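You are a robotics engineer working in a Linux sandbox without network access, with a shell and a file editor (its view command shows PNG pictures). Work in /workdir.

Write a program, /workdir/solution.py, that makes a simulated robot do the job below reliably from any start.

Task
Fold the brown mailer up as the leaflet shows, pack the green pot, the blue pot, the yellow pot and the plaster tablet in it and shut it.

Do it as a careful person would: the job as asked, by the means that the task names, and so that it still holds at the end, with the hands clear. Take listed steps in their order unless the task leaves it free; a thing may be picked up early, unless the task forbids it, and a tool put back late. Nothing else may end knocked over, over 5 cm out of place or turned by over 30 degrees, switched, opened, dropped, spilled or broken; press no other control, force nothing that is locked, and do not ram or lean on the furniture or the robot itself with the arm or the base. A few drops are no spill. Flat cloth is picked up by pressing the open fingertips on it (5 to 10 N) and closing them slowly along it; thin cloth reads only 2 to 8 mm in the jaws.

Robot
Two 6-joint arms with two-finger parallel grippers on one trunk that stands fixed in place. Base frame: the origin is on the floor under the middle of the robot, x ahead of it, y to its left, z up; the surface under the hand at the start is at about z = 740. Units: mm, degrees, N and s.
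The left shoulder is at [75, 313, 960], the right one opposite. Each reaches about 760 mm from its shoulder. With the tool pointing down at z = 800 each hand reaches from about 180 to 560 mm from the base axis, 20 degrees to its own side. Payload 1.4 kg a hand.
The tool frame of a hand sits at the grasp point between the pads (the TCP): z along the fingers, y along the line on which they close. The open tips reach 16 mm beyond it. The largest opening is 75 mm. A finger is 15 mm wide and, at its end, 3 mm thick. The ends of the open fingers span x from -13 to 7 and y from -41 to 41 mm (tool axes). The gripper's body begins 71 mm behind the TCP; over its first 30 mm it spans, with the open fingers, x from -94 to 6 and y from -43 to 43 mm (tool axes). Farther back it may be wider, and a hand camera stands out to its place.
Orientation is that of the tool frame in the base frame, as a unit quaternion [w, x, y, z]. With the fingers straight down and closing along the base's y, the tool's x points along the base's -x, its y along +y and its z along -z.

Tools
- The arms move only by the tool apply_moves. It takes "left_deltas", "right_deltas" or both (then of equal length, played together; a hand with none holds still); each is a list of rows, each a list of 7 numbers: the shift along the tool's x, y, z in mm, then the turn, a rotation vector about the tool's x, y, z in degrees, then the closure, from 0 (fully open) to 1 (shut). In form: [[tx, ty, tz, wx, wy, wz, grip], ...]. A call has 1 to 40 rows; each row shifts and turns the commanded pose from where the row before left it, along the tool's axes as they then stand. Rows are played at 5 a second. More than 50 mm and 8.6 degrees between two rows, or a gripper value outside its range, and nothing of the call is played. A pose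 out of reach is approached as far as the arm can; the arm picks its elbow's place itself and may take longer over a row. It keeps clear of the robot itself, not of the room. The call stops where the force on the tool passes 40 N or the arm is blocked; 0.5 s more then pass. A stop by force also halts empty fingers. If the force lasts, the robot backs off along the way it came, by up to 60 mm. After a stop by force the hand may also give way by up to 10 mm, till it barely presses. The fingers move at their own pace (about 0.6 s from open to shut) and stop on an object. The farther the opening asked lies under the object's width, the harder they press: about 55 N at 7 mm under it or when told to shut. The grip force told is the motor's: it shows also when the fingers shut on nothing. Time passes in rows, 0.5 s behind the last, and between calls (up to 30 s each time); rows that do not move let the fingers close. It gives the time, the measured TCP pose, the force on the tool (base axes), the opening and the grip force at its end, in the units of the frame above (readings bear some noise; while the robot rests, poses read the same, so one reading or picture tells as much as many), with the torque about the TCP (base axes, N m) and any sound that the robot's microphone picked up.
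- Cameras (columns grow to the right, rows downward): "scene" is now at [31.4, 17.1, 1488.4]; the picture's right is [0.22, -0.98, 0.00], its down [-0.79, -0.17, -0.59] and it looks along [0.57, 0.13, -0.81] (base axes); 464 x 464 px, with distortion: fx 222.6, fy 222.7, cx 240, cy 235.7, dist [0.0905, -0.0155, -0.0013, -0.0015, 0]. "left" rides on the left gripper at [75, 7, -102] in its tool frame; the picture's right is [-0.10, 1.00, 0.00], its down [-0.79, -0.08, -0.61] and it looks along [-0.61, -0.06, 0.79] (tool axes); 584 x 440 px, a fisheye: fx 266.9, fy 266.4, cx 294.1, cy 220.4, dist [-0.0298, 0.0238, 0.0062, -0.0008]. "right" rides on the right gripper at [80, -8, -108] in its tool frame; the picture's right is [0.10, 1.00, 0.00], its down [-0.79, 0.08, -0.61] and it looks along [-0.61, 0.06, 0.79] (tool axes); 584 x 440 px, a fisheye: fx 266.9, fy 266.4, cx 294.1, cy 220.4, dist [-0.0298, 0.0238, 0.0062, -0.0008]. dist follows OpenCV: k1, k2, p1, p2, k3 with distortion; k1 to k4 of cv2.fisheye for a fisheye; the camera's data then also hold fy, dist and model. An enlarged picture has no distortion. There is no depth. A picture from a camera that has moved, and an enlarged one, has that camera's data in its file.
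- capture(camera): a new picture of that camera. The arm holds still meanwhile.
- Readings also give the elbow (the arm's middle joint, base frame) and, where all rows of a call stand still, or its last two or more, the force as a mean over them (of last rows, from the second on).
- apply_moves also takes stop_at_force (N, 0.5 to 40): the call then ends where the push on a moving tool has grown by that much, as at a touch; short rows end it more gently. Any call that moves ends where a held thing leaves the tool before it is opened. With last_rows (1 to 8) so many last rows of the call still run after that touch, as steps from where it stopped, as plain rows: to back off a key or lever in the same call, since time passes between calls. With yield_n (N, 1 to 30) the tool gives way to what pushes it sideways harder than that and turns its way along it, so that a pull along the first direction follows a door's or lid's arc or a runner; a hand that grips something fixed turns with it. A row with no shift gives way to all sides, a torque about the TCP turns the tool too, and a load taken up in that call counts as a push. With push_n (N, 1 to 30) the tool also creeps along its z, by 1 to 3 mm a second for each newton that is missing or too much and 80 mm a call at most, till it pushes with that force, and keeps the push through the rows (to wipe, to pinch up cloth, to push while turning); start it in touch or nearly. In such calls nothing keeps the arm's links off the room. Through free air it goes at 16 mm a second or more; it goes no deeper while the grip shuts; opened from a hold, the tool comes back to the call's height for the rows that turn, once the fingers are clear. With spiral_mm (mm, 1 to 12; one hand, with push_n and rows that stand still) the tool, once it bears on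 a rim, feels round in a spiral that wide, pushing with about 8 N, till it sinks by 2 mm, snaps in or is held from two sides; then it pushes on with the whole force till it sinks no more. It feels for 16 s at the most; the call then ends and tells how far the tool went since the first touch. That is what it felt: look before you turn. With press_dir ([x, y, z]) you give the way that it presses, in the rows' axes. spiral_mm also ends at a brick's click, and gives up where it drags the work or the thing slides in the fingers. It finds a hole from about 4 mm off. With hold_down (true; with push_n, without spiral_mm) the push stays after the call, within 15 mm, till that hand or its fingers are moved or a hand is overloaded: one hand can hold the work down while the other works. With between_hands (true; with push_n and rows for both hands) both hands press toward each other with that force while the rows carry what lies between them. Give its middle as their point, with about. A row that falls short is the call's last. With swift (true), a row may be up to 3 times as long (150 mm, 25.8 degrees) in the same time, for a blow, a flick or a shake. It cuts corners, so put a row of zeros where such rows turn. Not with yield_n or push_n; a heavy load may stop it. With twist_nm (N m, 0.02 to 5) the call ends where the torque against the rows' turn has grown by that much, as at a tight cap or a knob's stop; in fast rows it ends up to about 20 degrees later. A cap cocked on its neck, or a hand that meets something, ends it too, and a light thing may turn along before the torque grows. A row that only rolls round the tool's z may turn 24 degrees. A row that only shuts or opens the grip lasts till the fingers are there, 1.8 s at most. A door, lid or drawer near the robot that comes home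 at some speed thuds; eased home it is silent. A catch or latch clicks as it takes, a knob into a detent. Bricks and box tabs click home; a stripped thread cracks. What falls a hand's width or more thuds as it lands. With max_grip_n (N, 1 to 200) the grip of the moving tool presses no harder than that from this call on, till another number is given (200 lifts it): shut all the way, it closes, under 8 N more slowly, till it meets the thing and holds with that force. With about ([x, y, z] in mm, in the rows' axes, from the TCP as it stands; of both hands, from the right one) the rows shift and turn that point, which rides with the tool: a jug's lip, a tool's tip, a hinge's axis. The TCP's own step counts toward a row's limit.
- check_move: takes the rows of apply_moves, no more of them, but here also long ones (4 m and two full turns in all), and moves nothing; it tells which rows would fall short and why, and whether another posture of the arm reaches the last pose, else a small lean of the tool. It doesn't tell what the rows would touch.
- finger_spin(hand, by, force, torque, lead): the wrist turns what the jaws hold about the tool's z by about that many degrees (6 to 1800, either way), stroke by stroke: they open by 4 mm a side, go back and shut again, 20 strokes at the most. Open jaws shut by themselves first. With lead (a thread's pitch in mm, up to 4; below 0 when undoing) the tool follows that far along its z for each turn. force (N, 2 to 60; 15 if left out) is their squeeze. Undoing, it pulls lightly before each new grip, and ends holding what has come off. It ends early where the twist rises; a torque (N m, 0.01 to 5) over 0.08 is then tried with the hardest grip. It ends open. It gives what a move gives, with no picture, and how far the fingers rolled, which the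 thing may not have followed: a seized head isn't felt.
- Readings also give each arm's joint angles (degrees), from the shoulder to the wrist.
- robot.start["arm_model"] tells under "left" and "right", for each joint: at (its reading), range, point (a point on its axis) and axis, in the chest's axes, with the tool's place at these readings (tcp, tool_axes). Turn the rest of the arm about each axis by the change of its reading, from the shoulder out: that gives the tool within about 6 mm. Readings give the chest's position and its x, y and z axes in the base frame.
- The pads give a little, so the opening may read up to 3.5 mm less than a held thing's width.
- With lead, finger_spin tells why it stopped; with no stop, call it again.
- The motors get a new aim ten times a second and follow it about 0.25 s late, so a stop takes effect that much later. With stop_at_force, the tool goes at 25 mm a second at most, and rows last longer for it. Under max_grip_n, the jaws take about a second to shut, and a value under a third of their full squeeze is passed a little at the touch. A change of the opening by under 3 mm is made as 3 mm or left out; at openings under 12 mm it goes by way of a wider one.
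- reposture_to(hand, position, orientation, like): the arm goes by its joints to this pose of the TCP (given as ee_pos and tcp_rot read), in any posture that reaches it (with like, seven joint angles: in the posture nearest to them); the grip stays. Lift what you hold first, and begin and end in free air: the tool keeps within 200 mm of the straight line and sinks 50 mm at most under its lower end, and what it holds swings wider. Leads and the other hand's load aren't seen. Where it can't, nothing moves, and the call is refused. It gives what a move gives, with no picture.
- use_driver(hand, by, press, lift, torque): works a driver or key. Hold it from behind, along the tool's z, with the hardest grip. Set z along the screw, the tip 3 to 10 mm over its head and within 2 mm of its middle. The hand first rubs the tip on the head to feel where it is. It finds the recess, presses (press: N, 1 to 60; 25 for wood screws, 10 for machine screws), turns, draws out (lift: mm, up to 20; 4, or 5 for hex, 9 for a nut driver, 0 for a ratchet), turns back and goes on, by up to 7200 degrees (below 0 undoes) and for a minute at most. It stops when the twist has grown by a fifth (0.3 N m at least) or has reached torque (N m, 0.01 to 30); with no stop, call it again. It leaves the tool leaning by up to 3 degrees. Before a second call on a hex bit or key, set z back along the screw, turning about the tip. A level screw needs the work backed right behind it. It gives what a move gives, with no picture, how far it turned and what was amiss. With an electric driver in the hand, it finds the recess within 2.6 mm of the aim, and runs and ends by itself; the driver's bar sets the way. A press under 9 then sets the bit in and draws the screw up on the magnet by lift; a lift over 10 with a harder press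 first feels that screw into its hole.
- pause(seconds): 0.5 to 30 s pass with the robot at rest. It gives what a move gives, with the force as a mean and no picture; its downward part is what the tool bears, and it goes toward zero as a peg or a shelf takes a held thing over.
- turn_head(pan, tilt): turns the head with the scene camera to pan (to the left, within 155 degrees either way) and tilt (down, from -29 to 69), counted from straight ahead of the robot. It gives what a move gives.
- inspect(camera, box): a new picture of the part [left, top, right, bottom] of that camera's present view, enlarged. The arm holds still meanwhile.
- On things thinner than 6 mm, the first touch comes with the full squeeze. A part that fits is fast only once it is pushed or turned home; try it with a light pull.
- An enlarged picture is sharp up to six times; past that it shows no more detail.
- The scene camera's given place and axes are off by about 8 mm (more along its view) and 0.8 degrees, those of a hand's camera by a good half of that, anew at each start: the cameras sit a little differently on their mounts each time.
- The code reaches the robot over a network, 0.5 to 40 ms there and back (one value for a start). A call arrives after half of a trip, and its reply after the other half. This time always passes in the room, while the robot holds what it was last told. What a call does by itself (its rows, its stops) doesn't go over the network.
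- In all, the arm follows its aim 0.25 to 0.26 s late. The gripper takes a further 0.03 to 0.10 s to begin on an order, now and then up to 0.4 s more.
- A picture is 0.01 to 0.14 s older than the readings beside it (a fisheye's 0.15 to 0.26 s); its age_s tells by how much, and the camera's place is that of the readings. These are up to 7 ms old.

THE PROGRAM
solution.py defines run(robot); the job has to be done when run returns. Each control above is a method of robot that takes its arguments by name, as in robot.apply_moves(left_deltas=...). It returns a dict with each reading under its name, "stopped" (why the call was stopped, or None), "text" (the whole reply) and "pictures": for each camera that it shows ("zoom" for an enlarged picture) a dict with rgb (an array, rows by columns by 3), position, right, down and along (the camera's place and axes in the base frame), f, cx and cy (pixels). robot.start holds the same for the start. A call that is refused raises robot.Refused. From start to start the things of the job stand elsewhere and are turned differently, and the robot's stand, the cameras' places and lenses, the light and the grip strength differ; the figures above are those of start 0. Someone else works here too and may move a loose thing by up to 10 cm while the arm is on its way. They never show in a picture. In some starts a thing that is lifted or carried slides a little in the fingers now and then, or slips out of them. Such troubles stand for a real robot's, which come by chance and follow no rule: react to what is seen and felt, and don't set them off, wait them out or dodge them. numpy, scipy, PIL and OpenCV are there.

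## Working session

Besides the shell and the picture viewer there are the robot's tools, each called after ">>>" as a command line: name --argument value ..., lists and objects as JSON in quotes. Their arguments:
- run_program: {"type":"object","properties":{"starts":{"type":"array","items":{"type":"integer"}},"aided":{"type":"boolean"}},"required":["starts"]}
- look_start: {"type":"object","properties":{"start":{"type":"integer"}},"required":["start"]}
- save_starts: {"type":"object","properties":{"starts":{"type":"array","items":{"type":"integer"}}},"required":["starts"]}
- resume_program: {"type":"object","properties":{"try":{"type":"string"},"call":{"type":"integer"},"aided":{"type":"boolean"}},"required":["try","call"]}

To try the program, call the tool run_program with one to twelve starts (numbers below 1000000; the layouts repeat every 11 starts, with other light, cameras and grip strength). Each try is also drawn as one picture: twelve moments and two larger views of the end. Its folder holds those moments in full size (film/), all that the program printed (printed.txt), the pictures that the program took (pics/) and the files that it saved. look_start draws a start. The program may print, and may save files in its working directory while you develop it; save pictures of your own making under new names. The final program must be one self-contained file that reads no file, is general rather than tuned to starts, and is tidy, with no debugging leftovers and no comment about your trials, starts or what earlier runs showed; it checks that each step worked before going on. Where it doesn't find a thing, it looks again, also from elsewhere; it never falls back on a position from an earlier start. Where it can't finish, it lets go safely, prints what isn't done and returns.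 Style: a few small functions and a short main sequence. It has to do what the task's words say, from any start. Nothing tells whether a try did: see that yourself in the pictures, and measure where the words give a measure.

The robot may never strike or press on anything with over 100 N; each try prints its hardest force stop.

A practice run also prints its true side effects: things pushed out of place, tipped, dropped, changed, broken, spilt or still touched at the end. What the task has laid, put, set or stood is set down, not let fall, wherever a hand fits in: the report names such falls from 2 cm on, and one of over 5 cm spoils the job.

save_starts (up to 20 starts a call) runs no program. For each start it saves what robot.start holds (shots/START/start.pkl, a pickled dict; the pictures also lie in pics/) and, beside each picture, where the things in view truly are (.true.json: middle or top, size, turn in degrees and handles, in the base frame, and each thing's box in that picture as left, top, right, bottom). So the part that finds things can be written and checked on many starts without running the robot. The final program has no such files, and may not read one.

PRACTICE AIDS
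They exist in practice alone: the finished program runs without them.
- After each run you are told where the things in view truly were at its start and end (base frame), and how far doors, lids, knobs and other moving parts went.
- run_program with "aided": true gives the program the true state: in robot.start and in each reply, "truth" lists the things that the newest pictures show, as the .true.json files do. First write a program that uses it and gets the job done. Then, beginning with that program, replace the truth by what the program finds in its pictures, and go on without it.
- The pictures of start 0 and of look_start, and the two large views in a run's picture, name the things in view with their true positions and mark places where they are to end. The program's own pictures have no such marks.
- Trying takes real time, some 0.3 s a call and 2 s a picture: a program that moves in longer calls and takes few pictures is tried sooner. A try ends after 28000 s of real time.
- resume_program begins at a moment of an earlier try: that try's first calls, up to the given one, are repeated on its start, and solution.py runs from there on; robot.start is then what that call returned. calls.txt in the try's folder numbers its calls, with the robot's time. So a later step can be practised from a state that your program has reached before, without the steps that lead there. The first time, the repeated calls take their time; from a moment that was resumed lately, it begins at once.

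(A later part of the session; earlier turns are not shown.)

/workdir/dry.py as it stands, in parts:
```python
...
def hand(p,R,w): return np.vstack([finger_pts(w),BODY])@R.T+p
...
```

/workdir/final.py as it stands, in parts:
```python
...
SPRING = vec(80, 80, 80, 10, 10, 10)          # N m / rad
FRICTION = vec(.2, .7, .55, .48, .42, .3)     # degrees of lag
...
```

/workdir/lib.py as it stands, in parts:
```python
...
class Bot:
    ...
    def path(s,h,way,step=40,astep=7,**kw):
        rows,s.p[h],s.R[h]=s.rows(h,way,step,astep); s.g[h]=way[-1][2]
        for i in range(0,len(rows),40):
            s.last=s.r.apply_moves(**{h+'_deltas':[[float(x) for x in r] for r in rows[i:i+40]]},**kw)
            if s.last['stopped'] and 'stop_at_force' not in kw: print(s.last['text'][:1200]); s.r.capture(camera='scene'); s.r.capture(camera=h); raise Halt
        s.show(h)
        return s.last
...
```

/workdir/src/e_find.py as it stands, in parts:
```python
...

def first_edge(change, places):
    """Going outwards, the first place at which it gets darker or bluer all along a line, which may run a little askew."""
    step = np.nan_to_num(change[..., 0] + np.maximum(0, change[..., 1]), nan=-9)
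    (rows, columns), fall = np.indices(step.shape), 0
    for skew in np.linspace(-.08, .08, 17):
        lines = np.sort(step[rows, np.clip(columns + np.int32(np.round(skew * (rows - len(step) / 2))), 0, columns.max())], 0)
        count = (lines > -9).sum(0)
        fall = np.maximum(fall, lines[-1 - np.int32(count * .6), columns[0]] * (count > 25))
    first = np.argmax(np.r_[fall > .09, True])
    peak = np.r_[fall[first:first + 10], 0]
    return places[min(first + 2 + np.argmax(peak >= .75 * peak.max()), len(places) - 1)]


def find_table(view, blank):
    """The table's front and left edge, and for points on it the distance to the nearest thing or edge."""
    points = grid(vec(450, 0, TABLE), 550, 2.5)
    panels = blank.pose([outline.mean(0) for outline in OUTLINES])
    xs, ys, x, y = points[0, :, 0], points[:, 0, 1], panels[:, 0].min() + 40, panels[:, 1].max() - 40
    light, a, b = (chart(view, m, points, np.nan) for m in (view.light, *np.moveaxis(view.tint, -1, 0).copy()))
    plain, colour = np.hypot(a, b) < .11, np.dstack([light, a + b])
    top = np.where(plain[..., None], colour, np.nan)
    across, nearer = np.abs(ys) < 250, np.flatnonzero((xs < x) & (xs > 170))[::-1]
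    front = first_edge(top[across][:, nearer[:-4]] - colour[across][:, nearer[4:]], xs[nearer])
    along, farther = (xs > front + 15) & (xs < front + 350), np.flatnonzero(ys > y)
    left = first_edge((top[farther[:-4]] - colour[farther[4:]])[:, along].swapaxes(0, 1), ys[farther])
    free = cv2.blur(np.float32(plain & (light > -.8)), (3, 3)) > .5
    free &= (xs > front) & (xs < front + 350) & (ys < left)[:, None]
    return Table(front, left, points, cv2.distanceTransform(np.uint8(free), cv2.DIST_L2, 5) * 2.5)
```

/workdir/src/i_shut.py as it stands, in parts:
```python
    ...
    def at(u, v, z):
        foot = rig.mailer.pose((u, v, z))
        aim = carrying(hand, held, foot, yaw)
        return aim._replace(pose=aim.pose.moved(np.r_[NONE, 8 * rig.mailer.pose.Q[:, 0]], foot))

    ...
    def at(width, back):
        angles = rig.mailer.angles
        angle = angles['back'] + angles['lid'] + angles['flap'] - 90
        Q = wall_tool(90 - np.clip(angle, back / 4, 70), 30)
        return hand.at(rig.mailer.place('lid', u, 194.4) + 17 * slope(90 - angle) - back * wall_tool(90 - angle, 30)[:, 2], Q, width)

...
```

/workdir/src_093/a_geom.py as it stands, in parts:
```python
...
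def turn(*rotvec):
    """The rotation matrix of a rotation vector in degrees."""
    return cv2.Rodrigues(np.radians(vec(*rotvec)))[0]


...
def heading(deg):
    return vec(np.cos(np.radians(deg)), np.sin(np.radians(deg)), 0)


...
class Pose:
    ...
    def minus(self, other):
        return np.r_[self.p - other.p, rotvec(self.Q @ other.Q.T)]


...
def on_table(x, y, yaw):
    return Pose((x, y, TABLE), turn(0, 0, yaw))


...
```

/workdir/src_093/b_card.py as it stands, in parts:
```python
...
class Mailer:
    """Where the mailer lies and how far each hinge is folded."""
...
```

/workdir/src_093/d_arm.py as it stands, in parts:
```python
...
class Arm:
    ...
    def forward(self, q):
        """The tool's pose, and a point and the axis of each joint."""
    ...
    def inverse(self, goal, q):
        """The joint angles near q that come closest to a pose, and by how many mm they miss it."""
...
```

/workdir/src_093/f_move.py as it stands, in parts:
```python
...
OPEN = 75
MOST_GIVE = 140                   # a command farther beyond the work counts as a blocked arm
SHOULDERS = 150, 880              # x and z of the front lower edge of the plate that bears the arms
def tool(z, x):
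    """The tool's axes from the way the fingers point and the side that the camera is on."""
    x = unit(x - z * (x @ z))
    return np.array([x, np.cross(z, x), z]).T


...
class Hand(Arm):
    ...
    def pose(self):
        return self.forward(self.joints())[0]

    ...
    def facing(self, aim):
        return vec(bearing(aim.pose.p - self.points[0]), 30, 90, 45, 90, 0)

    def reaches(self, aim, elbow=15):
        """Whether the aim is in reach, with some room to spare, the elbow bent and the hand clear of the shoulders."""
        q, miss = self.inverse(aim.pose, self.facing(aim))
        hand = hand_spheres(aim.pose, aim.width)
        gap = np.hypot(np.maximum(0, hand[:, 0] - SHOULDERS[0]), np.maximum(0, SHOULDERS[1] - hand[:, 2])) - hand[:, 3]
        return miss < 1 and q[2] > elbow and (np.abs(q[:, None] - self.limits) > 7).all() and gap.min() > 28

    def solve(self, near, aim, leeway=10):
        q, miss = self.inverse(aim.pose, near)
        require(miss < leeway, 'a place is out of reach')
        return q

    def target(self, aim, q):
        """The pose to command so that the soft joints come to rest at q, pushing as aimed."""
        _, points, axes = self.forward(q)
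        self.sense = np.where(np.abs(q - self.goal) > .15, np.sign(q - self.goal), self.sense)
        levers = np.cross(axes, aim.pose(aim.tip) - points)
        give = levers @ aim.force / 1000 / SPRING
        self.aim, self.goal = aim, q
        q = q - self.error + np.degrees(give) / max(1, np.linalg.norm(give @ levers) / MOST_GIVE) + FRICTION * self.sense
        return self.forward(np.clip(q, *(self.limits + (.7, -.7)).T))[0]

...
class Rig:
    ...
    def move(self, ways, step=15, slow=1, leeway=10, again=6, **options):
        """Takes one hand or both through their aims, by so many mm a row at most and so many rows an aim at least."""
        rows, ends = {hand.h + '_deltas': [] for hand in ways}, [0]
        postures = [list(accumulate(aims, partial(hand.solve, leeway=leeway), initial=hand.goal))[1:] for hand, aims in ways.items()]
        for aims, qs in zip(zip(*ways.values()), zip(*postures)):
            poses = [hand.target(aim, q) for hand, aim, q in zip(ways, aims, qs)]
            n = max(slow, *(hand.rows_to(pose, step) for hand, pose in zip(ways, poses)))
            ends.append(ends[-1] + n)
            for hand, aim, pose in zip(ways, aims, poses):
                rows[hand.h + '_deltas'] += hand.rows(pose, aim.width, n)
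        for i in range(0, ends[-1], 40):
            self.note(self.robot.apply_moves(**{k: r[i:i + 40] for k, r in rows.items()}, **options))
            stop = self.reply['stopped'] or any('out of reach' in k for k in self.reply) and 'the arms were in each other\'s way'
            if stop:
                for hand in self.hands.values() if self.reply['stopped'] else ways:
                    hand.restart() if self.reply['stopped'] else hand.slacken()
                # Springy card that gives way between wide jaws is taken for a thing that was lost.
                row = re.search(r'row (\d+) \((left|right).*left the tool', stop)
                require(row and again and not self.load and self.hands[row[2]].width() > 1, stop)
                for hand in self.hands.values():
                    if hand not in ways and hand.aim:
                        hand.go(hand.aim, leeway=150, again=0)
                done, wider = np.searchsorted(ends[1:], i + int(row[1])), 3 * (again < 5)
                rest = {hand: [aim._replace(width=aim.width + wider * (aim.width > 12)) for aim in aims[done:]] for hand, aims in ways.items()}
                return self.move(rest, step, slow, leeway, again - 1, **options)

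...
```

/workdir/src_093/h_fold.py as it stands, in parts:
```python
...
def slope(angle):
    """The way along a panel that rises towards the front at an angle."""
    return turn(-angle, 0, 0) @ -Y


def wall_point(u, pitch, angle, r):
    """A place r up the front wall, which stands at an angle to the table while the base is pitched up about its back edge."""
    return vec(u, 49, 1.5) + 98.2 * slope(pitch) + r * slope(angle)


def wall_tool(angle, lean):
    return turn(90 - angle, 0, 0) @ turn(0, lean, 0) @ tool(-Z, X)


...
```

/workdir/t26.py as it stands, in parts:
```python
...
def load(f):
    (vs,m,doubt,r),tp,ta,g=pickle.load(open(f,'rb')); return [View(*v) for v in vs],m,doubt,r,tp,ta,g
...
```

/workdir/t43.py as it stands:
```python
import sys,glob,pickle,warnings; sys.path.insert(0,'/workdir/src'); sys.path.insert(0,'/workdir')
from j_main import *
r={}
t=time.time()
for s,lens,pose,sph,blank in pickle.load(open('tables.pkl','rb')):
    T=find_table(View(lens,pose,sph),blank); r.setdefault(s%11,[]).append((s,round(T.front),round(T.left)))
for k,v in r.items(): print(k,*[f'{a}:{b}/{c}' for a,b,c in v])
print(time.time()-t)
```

```bash
cd /workdir; python3 - <<'E'
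p='src/e_find.py'; s=open(p).read()
i,j=s.index('def first_edge'),s.index('def find_table')
s=s[:i]+'''def first_edge(change, places):
    """Going outwards, the first place at which it gets darker or bluer all along a line, which may run a little askew."""
    step = np.nan_to_num(change[..., 0] + np.maximum(0, change[..., 1]), nan=-9)
    (rows, columns), falls = np.indices(step.shape), []
    for skew in np.linspace(-.07, .07, 15):
        lines = np.sort(step[rows, np.clip(columns + np.int32(np.round(skew * (rows - len(step) / 2))), 0, columns.max())], 0)
        count = (lines > -9).sum(0)
        falls.append(np.r_[lines[-1 - np.int32(count * .6), columns[0]] * (count > 25), 0])
    first = np.argmax(np.r_[np.max(falls, 0)[:-1] > .09, True])
    peak = max((fall[first:first + 12] for fall in falls), key=max)
    return places[min(first + 2 + np.argmax(peak >= .85 * peak.max()), len(places) - 1)]


'''+s[j:]
open(p,'w').write(s)
E
python3 t43.py
```

```text
0 0:268/415 11:268/422 22:270/418 33:268/420 44:268/415 55:265/410 66:268/412
1 1:320/462 12:320/462 23:320/465 34:320/462 45:320/462 56:320/462 67:320/462
2 2:270/402 13:270/400 24:270/402 35:270/405 57:270/400 68:270/400
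3 3:318/412 14:318/418 25:318/412 36:315/412 47:318/415 58:318/415 69:318/412
4 4:370/460 15:370/460 26:372/455 37:372/458 59:370/460 70:370/458
5 5:328/338 16:330/335 27:330/335 38:330/338 60:330/335 71:328/335
6 6:222/360 17:225/362 28:222/362 39:222/368 61:225/365 72:222/368
7 7:310/330 18:310/320 29:310/325 40:310/320 51:310/325 62:312/328 73:310/322
8 8:218/425 19:222/430 30:220/430 41:220/422 63:220/430 74:220/425
9 9:218/482 20:215/488 31:218/485 42:215/480 53:218/485 64:218/482 75:218/482
10 10:268/320 21:268/312 32:268/320 43:268/318 65:268/310 76:268/318
5.9962852001190186
```

```bash
cd /workdir; sed -i 's/\[:, along\].swapaxes(0, 1), ys\[farther\])$/[:, along].swapaxes(0, 1), ys[farther]) - 5/' src/e_find.py; grep -n "left = first_edge" src/e_find.py; grep -B1 -h "blocked" runs/0[6-9]*/log.txt | grep -v PRINT | grep -v "^--" | cut -c1-125 | grep -E "^[0-9]+@[0-9]+ +\. " | awk '{print $3,$4,$5}' | sort | uniq -c; for d in runs/091_start59 runs/083_start37 runs/082_start26; do grep -E "look lay_square|lift_front" $d/log.txt | tail -6 | cut -c1-100; done; sed -n 133,141p runs/093_start70/calls.txt | cut -c1-300
```

```text
93:    left = first_edge((top[farther[:-4]] - colour[farther[4:]])[:, along].swapaxes(0, 1), ys[farther]) - 5
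      9 get_under 89 l
      4 lift_front 108 r
      2 lift_front 111 r
85@140   . lift_front 108 r [42 88  3] off [ 2 -4 -2] w0.0 F 20 
106@188   . lift_front 111 r [42 88  3] off [ 0 -4  0] w0.0 F 16 
107@190   . lift_front 112 l [ 42 -28  91] off [ 1 -9 -2] w30.4 F 7 B42
108@192   . lift_front 114 l [ 42 -27  92] off [ 2 -3  2] w2.5 F 3 B45
109@195   . lift_front 116 r [220  88 120] off [ 1  0 -3] w0.0 F 7 B32
110@200   . lift_front 117 r [503 -22 201] off [ 2 -2  0] w75.1 F 4 
75@130   . lift_front 108 r [42 88  3] off [ 3 -2 -2] w0.0 F 22 
89@162   . lift_front 111 r [42 88  3] off [-1 -3  1] w0.0 F 15 
90@164   . lift_front 112 l [ 42 -28  91] off [  1 -13  -9] w30.5 F 7 B38
91@166   . lift_front 114 l [ 42 -27  92] off [ 2 -2  0] w2.5 F 3 F7 B43
92@169   . lift_front 116 r [220  88 120] off [ 1  1 -1] w0.0 F 9 B31
93@175   . lift_front 117 r [500 -48 201] off [ 0 -1 -1] w75.0 F 3 
133 206.7 s inspect
134 208.8 s apply_moves
135 212.0 s apply_moves
136 212.0 s inspect
137 212.8 s reposture_to
138 213.5 s reposture_to
139 214.2 s reposture_to
140 216.9 s apply_moves
141 220.5 s apply_movesgrep: runs/082_start26/log.txt: No such file or directory
```

```bash
cd /workdir; cat > t44.py <<'E'
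import sys,glob,pickle,warnings; sys.path.insert(0,'/workdir/src'); sys.path.insert(0,'/workdir')
from j_main import *
np.set_printoptions(precision=1,suppress=True,linewidth=250)
def show(run,x,y,yaw,note):
    rig=pickle.load(open(f'runs/{run}/state_clear.pkl','rb'))[0]; rig.mailer=Mailer(on_table(x,y,yaw)); right=rig.hands[R]
    def press(z, force=0, spin=-55, u=42):
        return right.at((u, 88, z), turn(tilt, 0, 0) @ turn(0, 0, 10) @ turn(0, 25 + tilt * .7, 0) @ tool(-Z, heading(spin)), 0, (0, 0, -force))
    for tilt in range(0, 41, 4):
        if right.reaches(press(3), 50): break
    print(run,x,y,yaw,'tilt',tilt,note)
    for aim in press(3,22),press(3,16,-25):
        q=right.solve(right.facing(aim),aim); _,points,axes=right.forward(q); levers=np.cross(axes,aim.pose(aim.tip)-points); give=levers@aim.force/1000/SPRING
        k=max(1,np.linalg.norm(give@levers)/140); c=right.forward(q+np.degrees(give)/k)[0]
        print('   q',q,'give',np.degrees(give)/k,'k %.2f'%k,'tcp off %.0f'%np.linalg.norm(c.p-aim.pose.p),'rot %.1f'%np.linalg.norm(c.minus(aim.pose)[3:]))
show('093_start70',502,55,-109,'ok, then blocked')
show('093_start70',491,73,-101,'blocked')
show('093_start70',494,72,-101,'ok, then blocked')
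show('093_start67',435,48,-106,'ok')
show('093_start66',401,44,-106,'ok')
show('093_start73',440,15,-110,'ok')
show('091_start59',490,55,-107,'ok')
E
python3 t44.py
```

```text
093_start70 502 55 -109 tilt 16 ok, then blocked
   q [23.2 65.6 59.6 23.8 69.7 -2.2] give [ 0.   7.1  4.1  8.9  5.3 -1.3] k 1.25 tcp off 131 rot 20.4
   q [ 25.5  62.6  65.   20.7  70.9 -30.1] give [0.  6.5 3.8 9.2 3.  0.1] k 1.00 tcp off 124 rot 19.7
093_start70 491 73 -101 tilt 20 blocked
   q [25.3 67.5 57.  22.5 66.2 -8.5] give [ 0.   6.9  4.   9.1  5.4 -1.1] k 1.31 tcp off 131 rot 20.4
   q [ 27.4  63.8  64.2  18.3  67.4 -36.6] give [ 0.   6.5  3.8 10.   3.4  0.3] k 1.01 tcp off 130 rot 20.7
093_start70 494 72 -101 tilt 20 ok, then blocked
   q [25.1 68.2 55.5 23.3 66.1 -8.8] give [ 0.   6.9  4.   9.1  5.4 -1.1] k 1.32 tcp off 131 rot 20.3
   q [ 27.2  64.4  63.   19.   67.3 -36.8] give [0.  6.5 3.8 9.9 3.4 0.3] k 1.02 tcp off 130 rot 20.7
093_start67 435 48 -106 tilt 4 ok
   q [25.3 63.7 60.4 37.9 69.1 -1.3] give [ 0.   8.   4.2  4.1  7.7 -1.9] k 1.00 tcp off 118 rot 17.7
   q [ 27.7  60.6  65.2  35.3  69.8 -28.9] give [ 0.   5.8  3.2  4.1  3.7 -0.5] k 1.00 tcp off 89 rot 13.4
093_start66 401 44 -106 tilt 0 ok
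   q [26.5 59.9 67.5 38.5 69.1  0.2] give [ 0.   7.5  3.9  2.   7.9 -2. ] k 1.00 tcp off 103 rot 15.2
   q [ 29.   57.3  71.3  36.4  69.8 -27.3] give [ 0.   5.5  2.9  2.4  3.9 -0.7] k 1.00 tcp off 77 rot 11.3
093_start73 440 15 -110 tilt 0 ok
   q [21.4 63.5 60.4 42.5 68.9 -1. ] give [ 0.   7.7  4.   1.8  8.  -2. ] k 1.00 tcp off 106 rot 15.2
   q [ 23.8  60.5  64.9  40.1  69.4 -28.6] give [ 0.   5.6  3.   2.3  3.9 -0.7] k 1.00 tcp off 78 rot 11.4
091_start59 490 55 -107 tilt 12 ok
   q [23.7 68.8 51.9 33.  69.  -2.9] give [ 0.   7.7  4.3  7.5  6.3 -1.5] k 1.14 tcp off 131 rot 20.0
   q [ 25.9  65.2  58.3  29.5  70.  -30.8] give [ 0.   6.4  3.6  7.4  3.3 -0.1] k 1.00 tcp off 114 rot 17.7
```

```bash
cd /workdir; grep -n "reaches(press" src_07*/h_fold.py src_08*/h_fold.py | cut -c1-140; cat > t44.py <<'E'
import sys,glob,pickle,warnings; sys.path.insert(0,'/workdir/src'); sys.path.insert(0,'/workdir')
from j_main import *
np.set_printoptions(precision=1,suppress=True,linewidth=250)
def show(run,x,y,yaw):
    rig=pickle.load(open(f'runs/{run}/state_clear.pkl','rb'))[0]; rig.mailer=Mailer(on_table(x,y,yaw)); right=rig.hands[R]
    def press(z, force=0, spin=-55, u=42):
        return right.at((u, 88, z), turn(tilt, 0, 0) @ turn(0, 0, 10) @ turn(0, 25 + tilt * .7, 0) @ tool(-Z, heading(spin)), 0, (0, 0, -force))
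    for tilt in range(0, 25, 4):
        out=[]
        for aim in press(3,22),press(3,16,-25):
            q,miss=right.inverse(aim.pose,right.facing(aim)); _,points,axes=right.forward(q); levers=np.cross(axes,aim.pose(aim.tip)-points); give=levers@aim.force/1000/SPRING
            F=np.linalg.norm(aim.force); out+=[q[2],F*130/np.linalg.norm(give@levers),F*18.5/np.linalg.norm(np.degrees(give@axes))]
        print(x,y,yaw,'tilt',tilt,np.array(out),round(miss),right.reaches(press(3),20),right.reaches(press(70),20),right.reaches(press(120,0,-25,220),10))
show('093_start70',502,55,-109)
show('093_start70',491,73,-101)
show('093_start70',480,45,-105)
E
python3 t44.py
```

```text
src_075/h_fold.py:105:        if right.reaches(press(3), 50):
src_076/h_fold.py:105:        if right.reaches(press(3), 50):
src_078/h_fold.py:105:        if right.reaches(press(3), 50):
src_079/h_fold.py:105:        if right.reaches(press(3), 50):
src_082/h_fold.py:105:        if right.reaches(press(3), 50):
src_083/h_fold.py:105:        if right.reaches(press(3), 50):
502 55 -109 tilt 0 [11.8 19.3 19.5  3.  19.5 19.5] 24 False False True
502 55 -109 tilt 4 [ 3.  19.3 19.5 17.5 19.5 19.9] 7 False False True
502 55 -109 tilt 8 [30.1 18.8 19.3 40.9 18.2 18.3] 0 True False True
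502 55 -109 tilt 12 [48.4 17.5 17.5 54.9 16.8 16.5] 0 True True True
502 55 -109 tilt 16 [59.6 16.4 16.  65.  15.6 15. ] 0 True True True
502 55 -109 tilt 20 [68.2 15.4 14.8 73.1 14.6 13.9] 0 True True True
502 55 -109 tilt 24 [75.2 14.6 13.8 79.9 13.8 12.9] 0 True True True
491 73 -101 tilt 0 [10.8 17.8 17.7 12.3 18.  17.9] 38 False False True
491 73 -101 tilt 4 [12.1 17.9 17.9 28.  17.5 17.5] 22 False False True
491 73 -101 tilt 8 [ 3.  18.  17.9 17.3 18.  18.2] 5 False False True
491 73 -101 tilt 12 [24.6 17.8 18.1 40.6 16.9 16.8] 0 True False True
491 73 -101 tilt 16 [45.5 16.5 16.5 54.4 15.7 15.3] 0 True True True
491 73 -101 tilt 20 [57.  15.6 15.2 64.2 14.7 14.1] 0 True True True
491 73 -101 tilt 24 [65.5 14.7 14.2 72.  13.8 13.1] 0 True True True
480 45 -105 tilt 0 [12.7 21.4 22.4 23.  21.5 22.6] 12 False False True
480 45 -105 tilt 4 [11.4 21.5 22.7 34.4 20.8 21.7] 0 False False True
480 45 -105 tilt 8 [43.2 19.9 20.4 51.4 19.1 19.1] 0 True True True
480 45 -105 tilt 12 [56.3 18.5 18.4 62.7 17.6 17.1] 0 True True True
480 45 -105 tilt 16 [65.9 17.3 16.7 71.6 16.4 15.5] 0 True True True
480 45 -105 tilt 20 [73.8 16.3 15.5 79.  15.3 14.3] 0 True True True
480 45 -105 tilt 24 [80.3 15.4 14.4 85.3 14.4 13.3] 0 True True True
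```

```bash
cd /workdir; grep -B3 -h "TROUBLE.*blocked" runs/0[6-9]*/log.txt | grep -E "get_under 89|TROUBLE" | cut -c1-110 | head -20; grep -l "blocked" runs/0[6-9]*/log.txt | tr '\n' ' '; cat > t45.py <<'E'
import sys,glob,pickle,warnings; sys.path.insert(0,'/workdir/src'); sys.path.insert(0,'/workdir')
from j_main import *
np.set_printoptions(precision=1,suppress=True,linewidth=250)
def show(run,x,y,yaw,push):
    rig=pickle.load(open(f'runs/{run}/state_clear.pkl','rb'))[0]; rig.mailer=Mailer(on_table(x,y,yaw)); hand=rig.hands[L]; u=42
    def finger(p, angle=76, lean=-8, spin=15, force=NONE):
        return hand.at(p, turn(0, 0, -spin) @ wall_tool(angle, lean), 64, force, finger=-Y - Z)
    stops = (0,), (3,), (5, 76, 15), (5, 76, 30), (6, 66, 30, 5), (8, 56, 30, 0), (11, 52, 30, 0)
    print(x,y,yaw,push)
    for a,*how in stops:
        aim=finger(wall_point(u, a, a, 51) - 1.5 * slope(a + 90) + (0,1,2), *how, force=(.5 + a / 60) * slope(a + 90) - push * slope(a))
        q,miss=hand.inverse(aim.pose,hand.facing(aim)); _,points,axes=hand.forward(q); levers=np.cross(axes,aim.pose(aim.tip)-points); give=levers@aim.force/1000/SPRING
        print('  ',a,how,np.degrees(give),'%.0f mm %.1f deg'%(np.linalg.norm(give@levers),np.linalg.norm(np.degrees(give@axes))))
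show('093_start66',401,44,-106,7)
show('093_start70',502,55,-109,7)
E
python3 t45.py
```

```text
181@286   . get_under 89 l [ 42 -99  13] off [6 4 0] w63.9 F 4 B4
182@289   . get_under 89 l [ 42 -99  15] off [ 5 -1 -3] w63.6 F 1 B-0
182@289 TROUBLE walls stopped in row 9 (left hand): the arm was blocked (hand on something outside); the comma
115@184   . get_under 89 l [ 42 -99  13] off [ 4  5 -2] w64.5 F 4 B3
116@186   . get_under 89 l [ 42 -99  16] off [ 4 -3 -4] w64.0 F 1 B-0
116@186 TROUBLE walls stopped in row 9 (left hand): the arm was blocked (hand on something outside); the comma
88@157   . get_under 89 l [ 42 -98  13] off [ 5  5 -1] w64.8 F 5 B3
89@160   . get_under 89 l [ 42 -98  16] off [ 4 -3 -4] w64.3 F 1 B-0
89@160 TROUBLE walls stopped in row 9 (left hand): the arm was blocked (hand on something outside); the comman
164@249   . get_under 89 l [  42 -100   13] off [ 5  5 -2] w64.5 F 5 B3
165@252   . get_under 89 l [  42 -100   15] off [ 5 -2 -5] w63.9 F 1 B-0
165@252 TROUBLE walls stopped in row 8 (left hand): the arm was blocked (hand on something outside); the comma
192@300   . get_under 89 l [ 42 -99  13] off [5 5 1] w64.5 F 6 B4
193@303   . get_under 89 l [ 42 -99  16] off [ 3 -4 -4] w64.2 F 1 B-0
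193@303 TROUBLE walls stopped in row 8 (left hand): the arm was blocked (hand on something outside); the comma
220@351   . get_under 89 l [ 42 -99  13] off [4 4 0] w64.8 F 2 B3
221@354   . get_under 89 l [ 42 -99  16] off [ 3 -2 -3] w64.5 F 1 B-0
221@354 TROUBLE walls stopped in row 8 (left hand): the arm was blocked (hand on something outside); the comma
152@206   . get_under 89 l [ 42 -98  13] off [ 8 -5 -2] w64.4 F 1 
152@206 TROUBLE walls stopped in row 13 (left hand): the arm was blocked (hand on something outside); the comm
runs/075_start3/log.txt runs/075_start7/log.txt runs/075_start9/log.txt runs/076_start3/log.txt runs/076_start6/log.txt runs/082_start37/log.txt runs/093_start70/log.txt 401 44 -106 7
   0 [] [-0.6 -1.  -1.9 -8.6  3.6 -1.4] 58 mm 11.7 deg
   3 [] [-0.6 -0.9 -1.9 -8.6  3.5 -1.3] 57 mm 11.7 deg
   5 [76, 15] [-0.6 -1.  -2.1 -9.7  2.6 -1.5] 68 mm 13.2 deg
   5 [76, 30] [-0.6 -1.  -2.2 -9.8  2.3 -1.6] 71 mm 13.8 deg
   6 [66, 30, 5] [-0.6 -1.  -2.2 -9.3  2.5 -1.8] 70 mm 13.5 deg
   8 [56, 30, 0] [-0.6 -0.9 -2.2 -8.5  2.7 -1.8] 66 mm 12.6 deg
   11 [52, 30, 0] [-0.6 -0.8 -2.1 -7.8  2.7 -1.8] 61 mm 11.7 deg
502 55 -109 7
   0 [] [-0.2 -1.2 -2.  -9.6  1.7 -1.4] 62 mm 12.6 deg
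   3 [] [-0.2 -1.1 -1.9 -9.7  1.6 -1.3] 61 mm 12.5 deg
   5 [76, 15] [ -0.2  -1.   -2.1 -10.4   0.9  -1.5] 71 mm 13.8 deg
   5 [76, 30] [ -0.2  -1.   -2.1 -10.1   0.7  -1.6] 70 mm 14.0 deg
   6 [66, 30, 5] [-0.2 -1.  -2.2 -9.8  0.8 -1.8] 70 mm 13.8 deg
   8 [56, 30, 0] [-0.2 -0.9 -2.1 -9.   1.1 -1.8] 66 mm 13.1 deg
   11 [52, 30, 0] [-0.2 -0.8 -2.  -8.4  1.3 -1.8] 62 mm 12.2 deg
```

```bash
cd /workdir; python3 - <<'E'
p='src/f_move.py'; s=open(p).read()
s=s.replace("MOST_GIVE = 140                   # a command farther beyond the work counts as a blocked arm","MOST_GIVE = 8.4                   # degrees; a joint that ends a call farther from its command counts as blocked")
s=s.replace('''    def target(self, aim, q):
''','''    def target(self, aim, q, last):
''')
s=s.replace('''        levers = np.cross(axes, aim.pose(aim.tip) - points)
        give = levers @ aim.force / 1000 / SPRING
''','''        give = np.degrees(np.cross(axes, aim.pose(aim.tip) - points) @ aim.force / 1000 / SPRING)
''')
s=s.replace("q = q - self.error + np.degrees(give) / max(1, np.linalg.norm(give @ levers) / MOST_GIVE) + FRICTION * self.sense","q = q - self.error + give / max(1, last * np.abs(give).max() / MOST_GIVE) + FRICTION * self.sense")
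s=s.replace("poses = [hand.target(aim, q) for hand, aim, q in zip(ways, aims, qs)]","poses = [hand.target(aim, q, aim is ways[hand][-1]) for hand, aim, q in zip(ways, aims, qs)]")
open(p,'w').write(s)
p='src/h_fold.py'; s=open(p).read()
s=s.replace("if right.reaches(press(3), 50):","if right.reaches(press(3), 44):")
open(p,'w').write(s)
E
grep -n "\.target(" src/*.py dry2.py hook.py; cat build.py; sh dryall.sh "495 25 0 0 0" "400 0 0 0 0"
```

```text
src/f_move.py:200:            poses = [hand.target(aim, q, aim is ways[hand][-1]) for hand, aim, q in zip(ways, aims, qs)]
"""Concatenates src/ into final.py (and solution.py with an argument)."""
import glob,re,sys,shutil
DOC='''"""Folds the brown mailer, packs the three pots and the tablet in it and shuts it.

The mailer is modelled as hinged panels, which are fitted to the edges in the cameras' pictures before and after each step.
The arms are soft, so each move is worked out for their joints, with allowance for friction and for the push that is wanted.
"""
'''
out=DOC
for i,f in enumerate(sorted(glob.glob('/workdir/src/[a-j]_*.py'))):
    s=open(f).read()
    s=re.sub(r'^from [a-j]_\w+ import \*\n+','',s)
    out+=s.rstrip('\n')+'\n\n\n'
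out=out.rstrip('\n')+'\n'
open('/workdir/final.py','w').write(out)
compile(out,'final.py','exec')
if sys.argv[1:]: shutil.copy('/workdir/final.py','/workdir/solution.py')
print(out.count('\n'),'lines')
cmd 495.0 25.0 [0.0, 0.0, 0.0] calls 202 time 462
phys 495.0 25.0 [0.0, 0.0, 0.0] calls 202 time 431
cmd 400.0 0.0 [0.0, 0.0, 0.0] calls 202 time 460
phys 400.0 0.0 [0.0, 0.0, 0.0] calls 202 time 432
```

```bash
cd /workdir; python3 build.py x; cp -r src src_094; sed -n 1,100p solution.py; python3 - <<'E'
import ast,re
src=open('/workdir/solution.py').read(); t=ast.parse(src)
names=[n.id for n in ast.walk(t) if isinstance(n,ast.Name) and isinstance(n.ctx,ast.Load)]+[n.attr for n in ast.walk(t) if isinstance(n,ast.Attribute)]
for n in ast.walk(t):
    if isinstance(n,(ast.Import,ast.ImportFrom)):
        for a in n.names:
            if (a.asname or a.name) not in names: print('unused import',a.name)
    if isinstance(n,(ast.FunctionDef,ast.ClassDef)) and n.name not in names and not n.name.startswith('__'): print('unused def',n.name)
for n in t.body:
    if isinstance(n,ast.Assign):
        for x in ast.walk(n.targets[0]):
            if isinstance(x,ast.Name) and x.id not in names: print('unused const',x.id)
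E
```

```text
1820 lines
"""Folds the brown mailer, packs the three pots and the tablet in it and shuts it.

The mailer is modelled as hinged panels, which are fitted to the edges in the cameras' pictures before and after each step.
The arms are soft, so each move is worked out for their joints, with allowance for friction and for the push that is wanted.
"""
import re
import time
from collections import namedtuple
from contextlib import suppress
from functools import partial
from itertools import accumulate, product

import cv2
import numpy as np
from scipy.optimize import least_squares
from scipy.spatial.distance import cdist
from scipy.spatial.transform import Rotation

L, R = 'left', 'right'
SIGN = {L: -1, R: 1}
OTHER = {L: R, R: L}
X, Y, Z = np.eye(3)
TABLE = 740


# ---------------------------------------------------------------- geometry

def vec(*a):
    return np.array(a, float).ravel()


def unit(v):
    return v / np.linalg.norm(v, axis=-1, keepdims=True)


def turn(*rotvec):
    """The rotation matrix of a rotation vector in degrees."""
    return cv2.Rodrigues(np.radians(vec(*rotvec)))[0]


def rotvec(Q):
    return np.degrees(Rotation.from_matrix(Q).as_rotvec())


def heading(deg):
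    return vec(np.cos(np.radians(deg)), np.sin(np.radians(deg)), 0)


def bearing(v):
    return np.degrees(np.arctan2(v[1], v[0]))


def wrap(deg, period=360):
    return (deg + period / 2) % period - period / 2


class Pose:
    """A rigid motion; calling it maps points."""

    def __init__(self, p=(0, 0, 0), Q=np.eye(3)):
        self.p, self.Q = vec(*p), Q

    def __call__(self, P):
        return np.asarray(P, float) @ self.Q.T + self.p

    def __matmul__(self, other):
        return Pose(self(other.p), self.Q @ other.Q)

    def inv(self):
        return Pose(-self.Q.T @ self.p, self.Q.T)

    def moved(self, d, about):
        """Shifted by d[:3] and turned by d[3:] about a point."""
        Q = turn(d[3:])
        return Pose(about + Q @ (self.p - about) + d[:3], Q @ self.Q)

    def minus(self, other):
        return np.r_[self.p - other.p, rotvec(self.Q @ other.Q.T)]


def nudge(d):
    return Pose(d[:3], turn(d[3:]))


def on_table(x, y, yaw):
    return Pose((x, y, TABLE), turn(0, 0, yaw))


def yaw_of(pose):
    return bearing(pose.Q[:, 0])


# ---------------------------------------------------------------- the mailer
# Its frame: origin on the table under the middle of the base, u to the right, v towards the lid, z up.

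def both_sides(points):
    return points + [(-u, v) for u, v in points[::-1]]


def make_panels():
unused def run
```

>>> run_program --starts '[77,78,79,80,81,82,83,84,85,86,87]' --aided false

```text
start 77: the program ran to its end; ended at 689 s after 399 calls; force stops 0; side effects: none; picture: runs/094_start77/film.png
truly, at the start (base frame, mm): brown mailer middle [416.0, 61.0, 741.0], turned -94.0 degrees; green pot middle [593.0, 257.0, 754.0], turned 108.0 degrees; brown mailer inside top [420.0, 61.0, 743.0], turned -94.0 degrees; blue pot middle [528.0, 335.0, 754.0], turned 101.0 degrees; yellow pot middle [586.0, -125.0, 754.0], turned 16.0 degrees; plaster tablet middle [559.0, -210.0, 750.0], turned -95.0 degrees; brown mailer left front ear middle [351.0, 186.0, 741.0], turned to -0.0 degrees (shut 90.0, open 0.0); brown mailer left wall top middle [426.0, 218.0, 741.0], turned to 0.0 degrees (shut 90.0, open 0.0); brown mailer left inner wall middle [428.0, 246.0, 741.0], turned to 0.0 degrees (shut 90.0, open 0.0); brown mailer left outer wall middle [424.0, 190.0, 741.0], turned to -0.0 degrees (shut 90.0, open 0.0); tall blue weir middle [500.0, -400.0, 784.0], turned -90.0 degrees; middle yellow weir middle [500.0, -440.0, 779.0], turned -90.0 degrees; trap lid middle [388.0, -595.0, 753.0], turned -90.0 degrees; low green weir middle [500.0, -360.0, 774.0], turned -90.0 degrees; brown mailer front wall middle [342.0, 66.0, 741.0], turned to 0.0 degrees (shut 90.0, open 0.0); brown mailer left back ear middle [497.0, 177.0, 741.0], turned to 0.0 degrees (shut 90.0, open 0.0)
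truly, at the end (base frame, mm): brown mailer middle [409.0, 33.0, 741.0], turned -93.0 degrees; brown mailer inside top [413.0, 33.0, 743.0], turned -93.0 degrees; yellow pot middle [410.0, 51.0, 757.0], turned 74.0 degrees; plaster tablet middle [414.0, 86.0, 753.0], turned -4.0 degrees; tall blue weir middle [500.0, -400.0, 784.0], turned -90.0 degrees; middle yellow weir middle [500.0, -440.0, 779.0], turned -90.0 degrees; low green weir middle [500.0, -360.0, 774.0], turned -90.0 degrees; trap lid middle [388.0, -595.0, 753.0], turned -90.0 degrees; brown mailer left wall top middle [415.0, 133.0, 793.0], turned to 85.2 degrees (shut 90.0, open 0.0); brown mailer left outer wall middle [415.0, 136.0, 767.0], turned to 89.5 degrees (shut 90.0, open 0.0); brown mailer left inner wall middle [415.0, 129.0, 768.0], turned to 94.0 degrees (shut 90.0, open 0.0); brown mailer left lid wing middle [415.0, 121.0, 772.0], turned to 100.9 degrees (shut 90.0, open 0.0); brown mailer right wall top middle [404.0, -67.0, 793.0], turned to 83.8 degrees (shut 90.0, open 0.0); trap tank middle [570.0, -608.0, 792.0], turned -90.0 degrees; brown mailer right front ear middle [375.0, -65.0, 766.0], turned to 89.4 degrees (shut 90.0, open 0.0); brown mailer right outer wall middle [404.0, -70.0, 767.0], turned to 89.5 degrees (shut 90.0, open 0.0)
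truly, parts that move: brown mailer left front ear turns from 90 (shut) to 0 (open) degrees: -0 at the start, -0 to 172 on the way, 89.4 at the end; brown mailer left wall top turns from 90 (shut) to 0 (open) degrees: 0 at the start, 0 to 98.2 on the way, 85.2 at the end; brown mailer left inner wall turns from 90 (shut) to 0 (open) degrees: 0 at the start, -0.1 to 101.7 on the way, 94 at the end; brown mailer left outer wall turns from 90 (shut) to 0 (open) degrees: -0 at the start, -1.9 to 90.8 on the way, 89.5 at the end; brown mailer front wall turns from 90 (shut) to 0 (open) degrees: 0 at the start, 0 to 89.8 on the way, 89 at the end; brown mailer left back ear turns from 90 (shut) to 0 (open) degrees: 0 at the start, -5.7 to 172 on the way, 89.4 at the end; brown mailer right inner wall turns from 90 (shut) to 0 (open) degrees: 0 at the start, 0 to 109 on the way, 95.4 at the end; brown mailer left lid wing turns from 90 (shut) to 0 (open) degrees: 0 at the start, -0.2 to 169.8 on the way, 100.9 at the end
The mailer is folded, packed and shut.

start 78: the program ran to its end; ended at 935 s after 513 calls; force stops 0; side effects: none; picture: runs/094_start78/film.png
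truly, at the start (base frame, mm): brown mailer middle [437.0, 119.0, 741.0], turned -81.0 degrees; green pot middle [666.0, 391.0, 754.0], turned 88.0 degrees; brown mailer inside top [441.0, 119.0, 743.0], turned -81.0 degrees; blue pot middle [406.0, 400.0, 754.0], turned 85.0 degrees; yellow pot middle [614.0, -112.0, 754.0], turned -114.0 degrees; plaster tablet middle [485.0, -141.0, 750.0], turned -28.0 degrees; brown mailer right front ear middle [384.0, -12.0, 741.0], turned to -0.0 degrees (shut 90.0, open 0.0); brown mailer left inner wall middle [407.0, 302.0, 741.0], turned to 0.0 degrees (shut 90.0, open 0.0); brown mailer left wall top middle [411.0, 274.0, 741.0], turned to 0.0 degrees (shut 90.0, open 0.0); brown mailer left front ear middle [345.0, 226.0, 741.0], turned to -0.0 degrees (shut 90.0, open 0.0); brown mailer left outer wall middle [416.0, 246.0, 741.0], turned to -0.0 degrees (shut 90.0, open 0.0); brown mailer front wall middle [363.0, 107.0, 741.0], turned to 0.0 degrees (shut 90.0, open 0.0); brown mailer left back ear middle [489.0, 250.0, 741.0], turned to 0.0 degrees (shut 90.0, open 0.0); brown mailer right outer wall middle [457.0, -9.0, 741.0], turned to -0.0 degrees (shut 90.0, open 0.0); brown mailer right wall top middle [462.0, -37.0, 741.0], turned to 0.0 degrees (shut 90.0, open 0.0); brown mailer right inner wall middle [467.0, -65.0, 741.0], turned to 0.0 degrees (shut 90.0, open 0.0)
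truly, at the end (base frame, mm): brown mailer middle [359.0, 23.0, 741.0], turned -99.0 degrees; green pot middle [350.0, -37.0, 757.0], turned -18.0 degrees; brown mailer inside top [363.0, 23.0, 743.0], turned -99.0 degrees; blue pot middle [355.0, -1.0, 757.0], turned -26.0 degrees; yellow pot middle [367.0, 35.0, 757.0], turned -44.0 degrees; plaster tablet middle [371.0, 73.0, 753.0], turned -11.0 degrees; trap lid middle [438.0, -545.0, 753.0], turned -90.0 degrees; middle yellow weir middle [550.0, -390.0, 779.0], turned -90.0 degrees; tall blue weir middle [550.0, -350.0, 784.0], turned -90.0 degrees; low green weir middle [550.0, -310.0, 774.0], turned -90.0 degrees; brown mailer left lid wing middle [386.0, 109.0, 829.0], turned to 100.3 degrees (shut 90.0, open 0.0); brown mailer left wall top middle [375.0, 122.0, 792.0], turned to 95.0 degrees (shut 90.0, open 0.0); brown mailer left outer wall middle [375.0, 126.0, 767.0], turned to 89.5 degrees (shut 90.0, open 0.0); brown mailer left inner wall middle [374.0, 119.0, 767.0], turned to 84.2 degrees (shut 90.0, open 0.0); brown mailer right lid wing middle [358.0, -68.0, 829.0], turned to 96.6 degrees (shut 90.0, open 0.0); brown mailer left back ear middle [402.0, 118.0, 766.0], turned to 89.4 degrees (shut 90.0, open 0.0)
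truly, parts that move: brown mailer right front ear turns from 90 (shut) to 0 (open) degrees: -0 at the start, -0.7 to 172 on the way, 89.4 at the end; brown mailer left inner wall turns from 90 (shut) to 0 (open) degrees: 0 at the start, 0 to 103.9 on the way, 84.2 at the end; brown mailer left wall top turns from 90 (shut) to 0 (open) degrees: 0 at the start, 0 to 98.3 on the way, 95 at the end; brown mailer left front ear turns from 90 (shut) to 0 (open) degrees: -0 at the start, -0 to 172 on the way, 89.4 at the end; brown mailer left outer wall turns from 90 (shut) to 0 (open) degrees: -0 at the start, -1.9 to 90.8 on the way, 89.5 at the end; brown mailer front wall turns from 90 (shut) to 0 (open) degrees: 0 at the start, 0 to 89.7 on the way, 89.7 at the end; brown mailer left back ear turns from 90 (shut) to 0 (open) degrees: 0 at the start, -5.6 to 172 on the way, 89.4 at the end; brown mailer right outer wall turns from 90 (shut) to 0 (open) degrees: -0 at the start, -0 to 91 on the way, 89.5 at the end
shutting the lid: the lid does not come down
shutting the lid: the arms were in each other's way
letting go: the arms were in each other's way
letting go: the arms were in each other's way
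letting go: the arms were in each other's way
shutting the lid: the arms were in each other's way
letting go: the arms were in each other's way
letting go: the arms were in each other's way
letting go: the arms were in each other's way
shutting the lid: a place is out of reach
Not done: shutting the lid

start 79: the program ran to its end; ended at 838 s after 454 calls; force stops 0; side effects: none; picture: runs/094_start79/film.png
truly, at the start (base frame, mm): brown mailer middle [436.0, 67.0, 741.0], turned -69.0 degrees; green pot middle [342.0, 322.0, 754.0], turned -88.0 degrees; brown mailer inside top [439.0, 68.0, 743.0], turned -69.0 degrees; blue pot middle [583.0, 287.0, 754.0], turned -149.0 degrees; yellow pot middle [532.0, -233.0, 754.0], turned 127.0 degrees; plaster tablet middle [340.0, -190.0, 750.0], turned 94.0 degrees; brown mailer left inner wall middle [369.0, 240.0, 741.0], turned to 0.0 degrees (shut 90.0, open 0.0); brown mailer left wall top middle [379.0, 214.0, 741.0], turned to 0.0 degrees (shut 90.0, open 0.0); brown mailer left outer wall middle [389.0, 187.0, 741.0], turned to -0.0 degrees (shut 90.0, open 0.0); brown mailer left front ear middle [324.0, 154.0, 741.0], turned to -0.0 degrees (shut 90.0, open 0.0); brown mailer right front ear middle [411.0, -72.0, 741.0], turned to -0.0 degrees (shut 90.0, open 0.0); brown mailer left back ear middle [460.0, 206.0, 741.0], turned to 0.0 degrees (shut 90.0, open 0.0); brown mailer front wall middle [366.0, 40.0, 741.0], turned to 0.0 degrees (shut 90.0, open 0.0); brown mailer right outer wall middle [482.0, -54.0, 741.0], turned to -0.0 degrees (shut 90.0, open 0.0); brown mailer right wall top middle [492.0, -80.0, 741.0], turned to 0.0 degrees (shut 90.0, open 0.0); brown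 mailer right inner wall middle [502.0, -107.0, 741.0], turned to 0.0 degrees (shut 90.0, open 0.0)
truly, at the end (base frame, mm): brown mailer middle [375.0, 35.0, 741.0], turned -104.0 degrees; green pot middle [362.0, -26.0, 757.0], turned 164.0 degrees; brown mailer inside top [379.0, 34.0, 743.0], turned -104.0 degrees; blue pot middle [369.0, 16.0, 757.0], turned 111.0 degrees; yellow pot middle [374.0, 52.0, 757.0], turned -162.0 degrees; plaster tablet middle [387.0, 84.0, 753.0], turned 163.0 degrees; tall blue weir middle [500.0, -400.0, 784.0], turned -90.0 degrees; middle yellow weir middle [500.0, -440.0, 779.0], turned -90.0 degrees; low green weir middle [500.0, -360.0, 774.0], turned -90.0 degrees; trap lid middle [388.0, -595.0, 753.0], turned -90.0 degrees; brown mailer left wall top middle [400.0, 132.0, 792.0], turned to 95.0 degrees (shut 90.0, open 0.0); brown mailer left lid wing middle [409.0, 118.0, 829.0], turned to 101.5 degrees (shut 90.0, open 0.0); brown mailer left outer wall middle [400.0, 136.0, 767.0], turned to 89.5 degrees (shut 90.0, open 0.0); brown mailer left inner wall middle [399.0, 129.0, 767.0], turned to 84.1 degrees (shut 90.0, open 0.0); brown mailer right lid wing middle [365.0, -55.0, 829.0], turned to 96.7 degrees (shut 90.0, open 0.0); brown mailer right wall top middle [350.0, -62.0, 793.0], turned to 83.5 degrees (shut 90.0, open 0.0)
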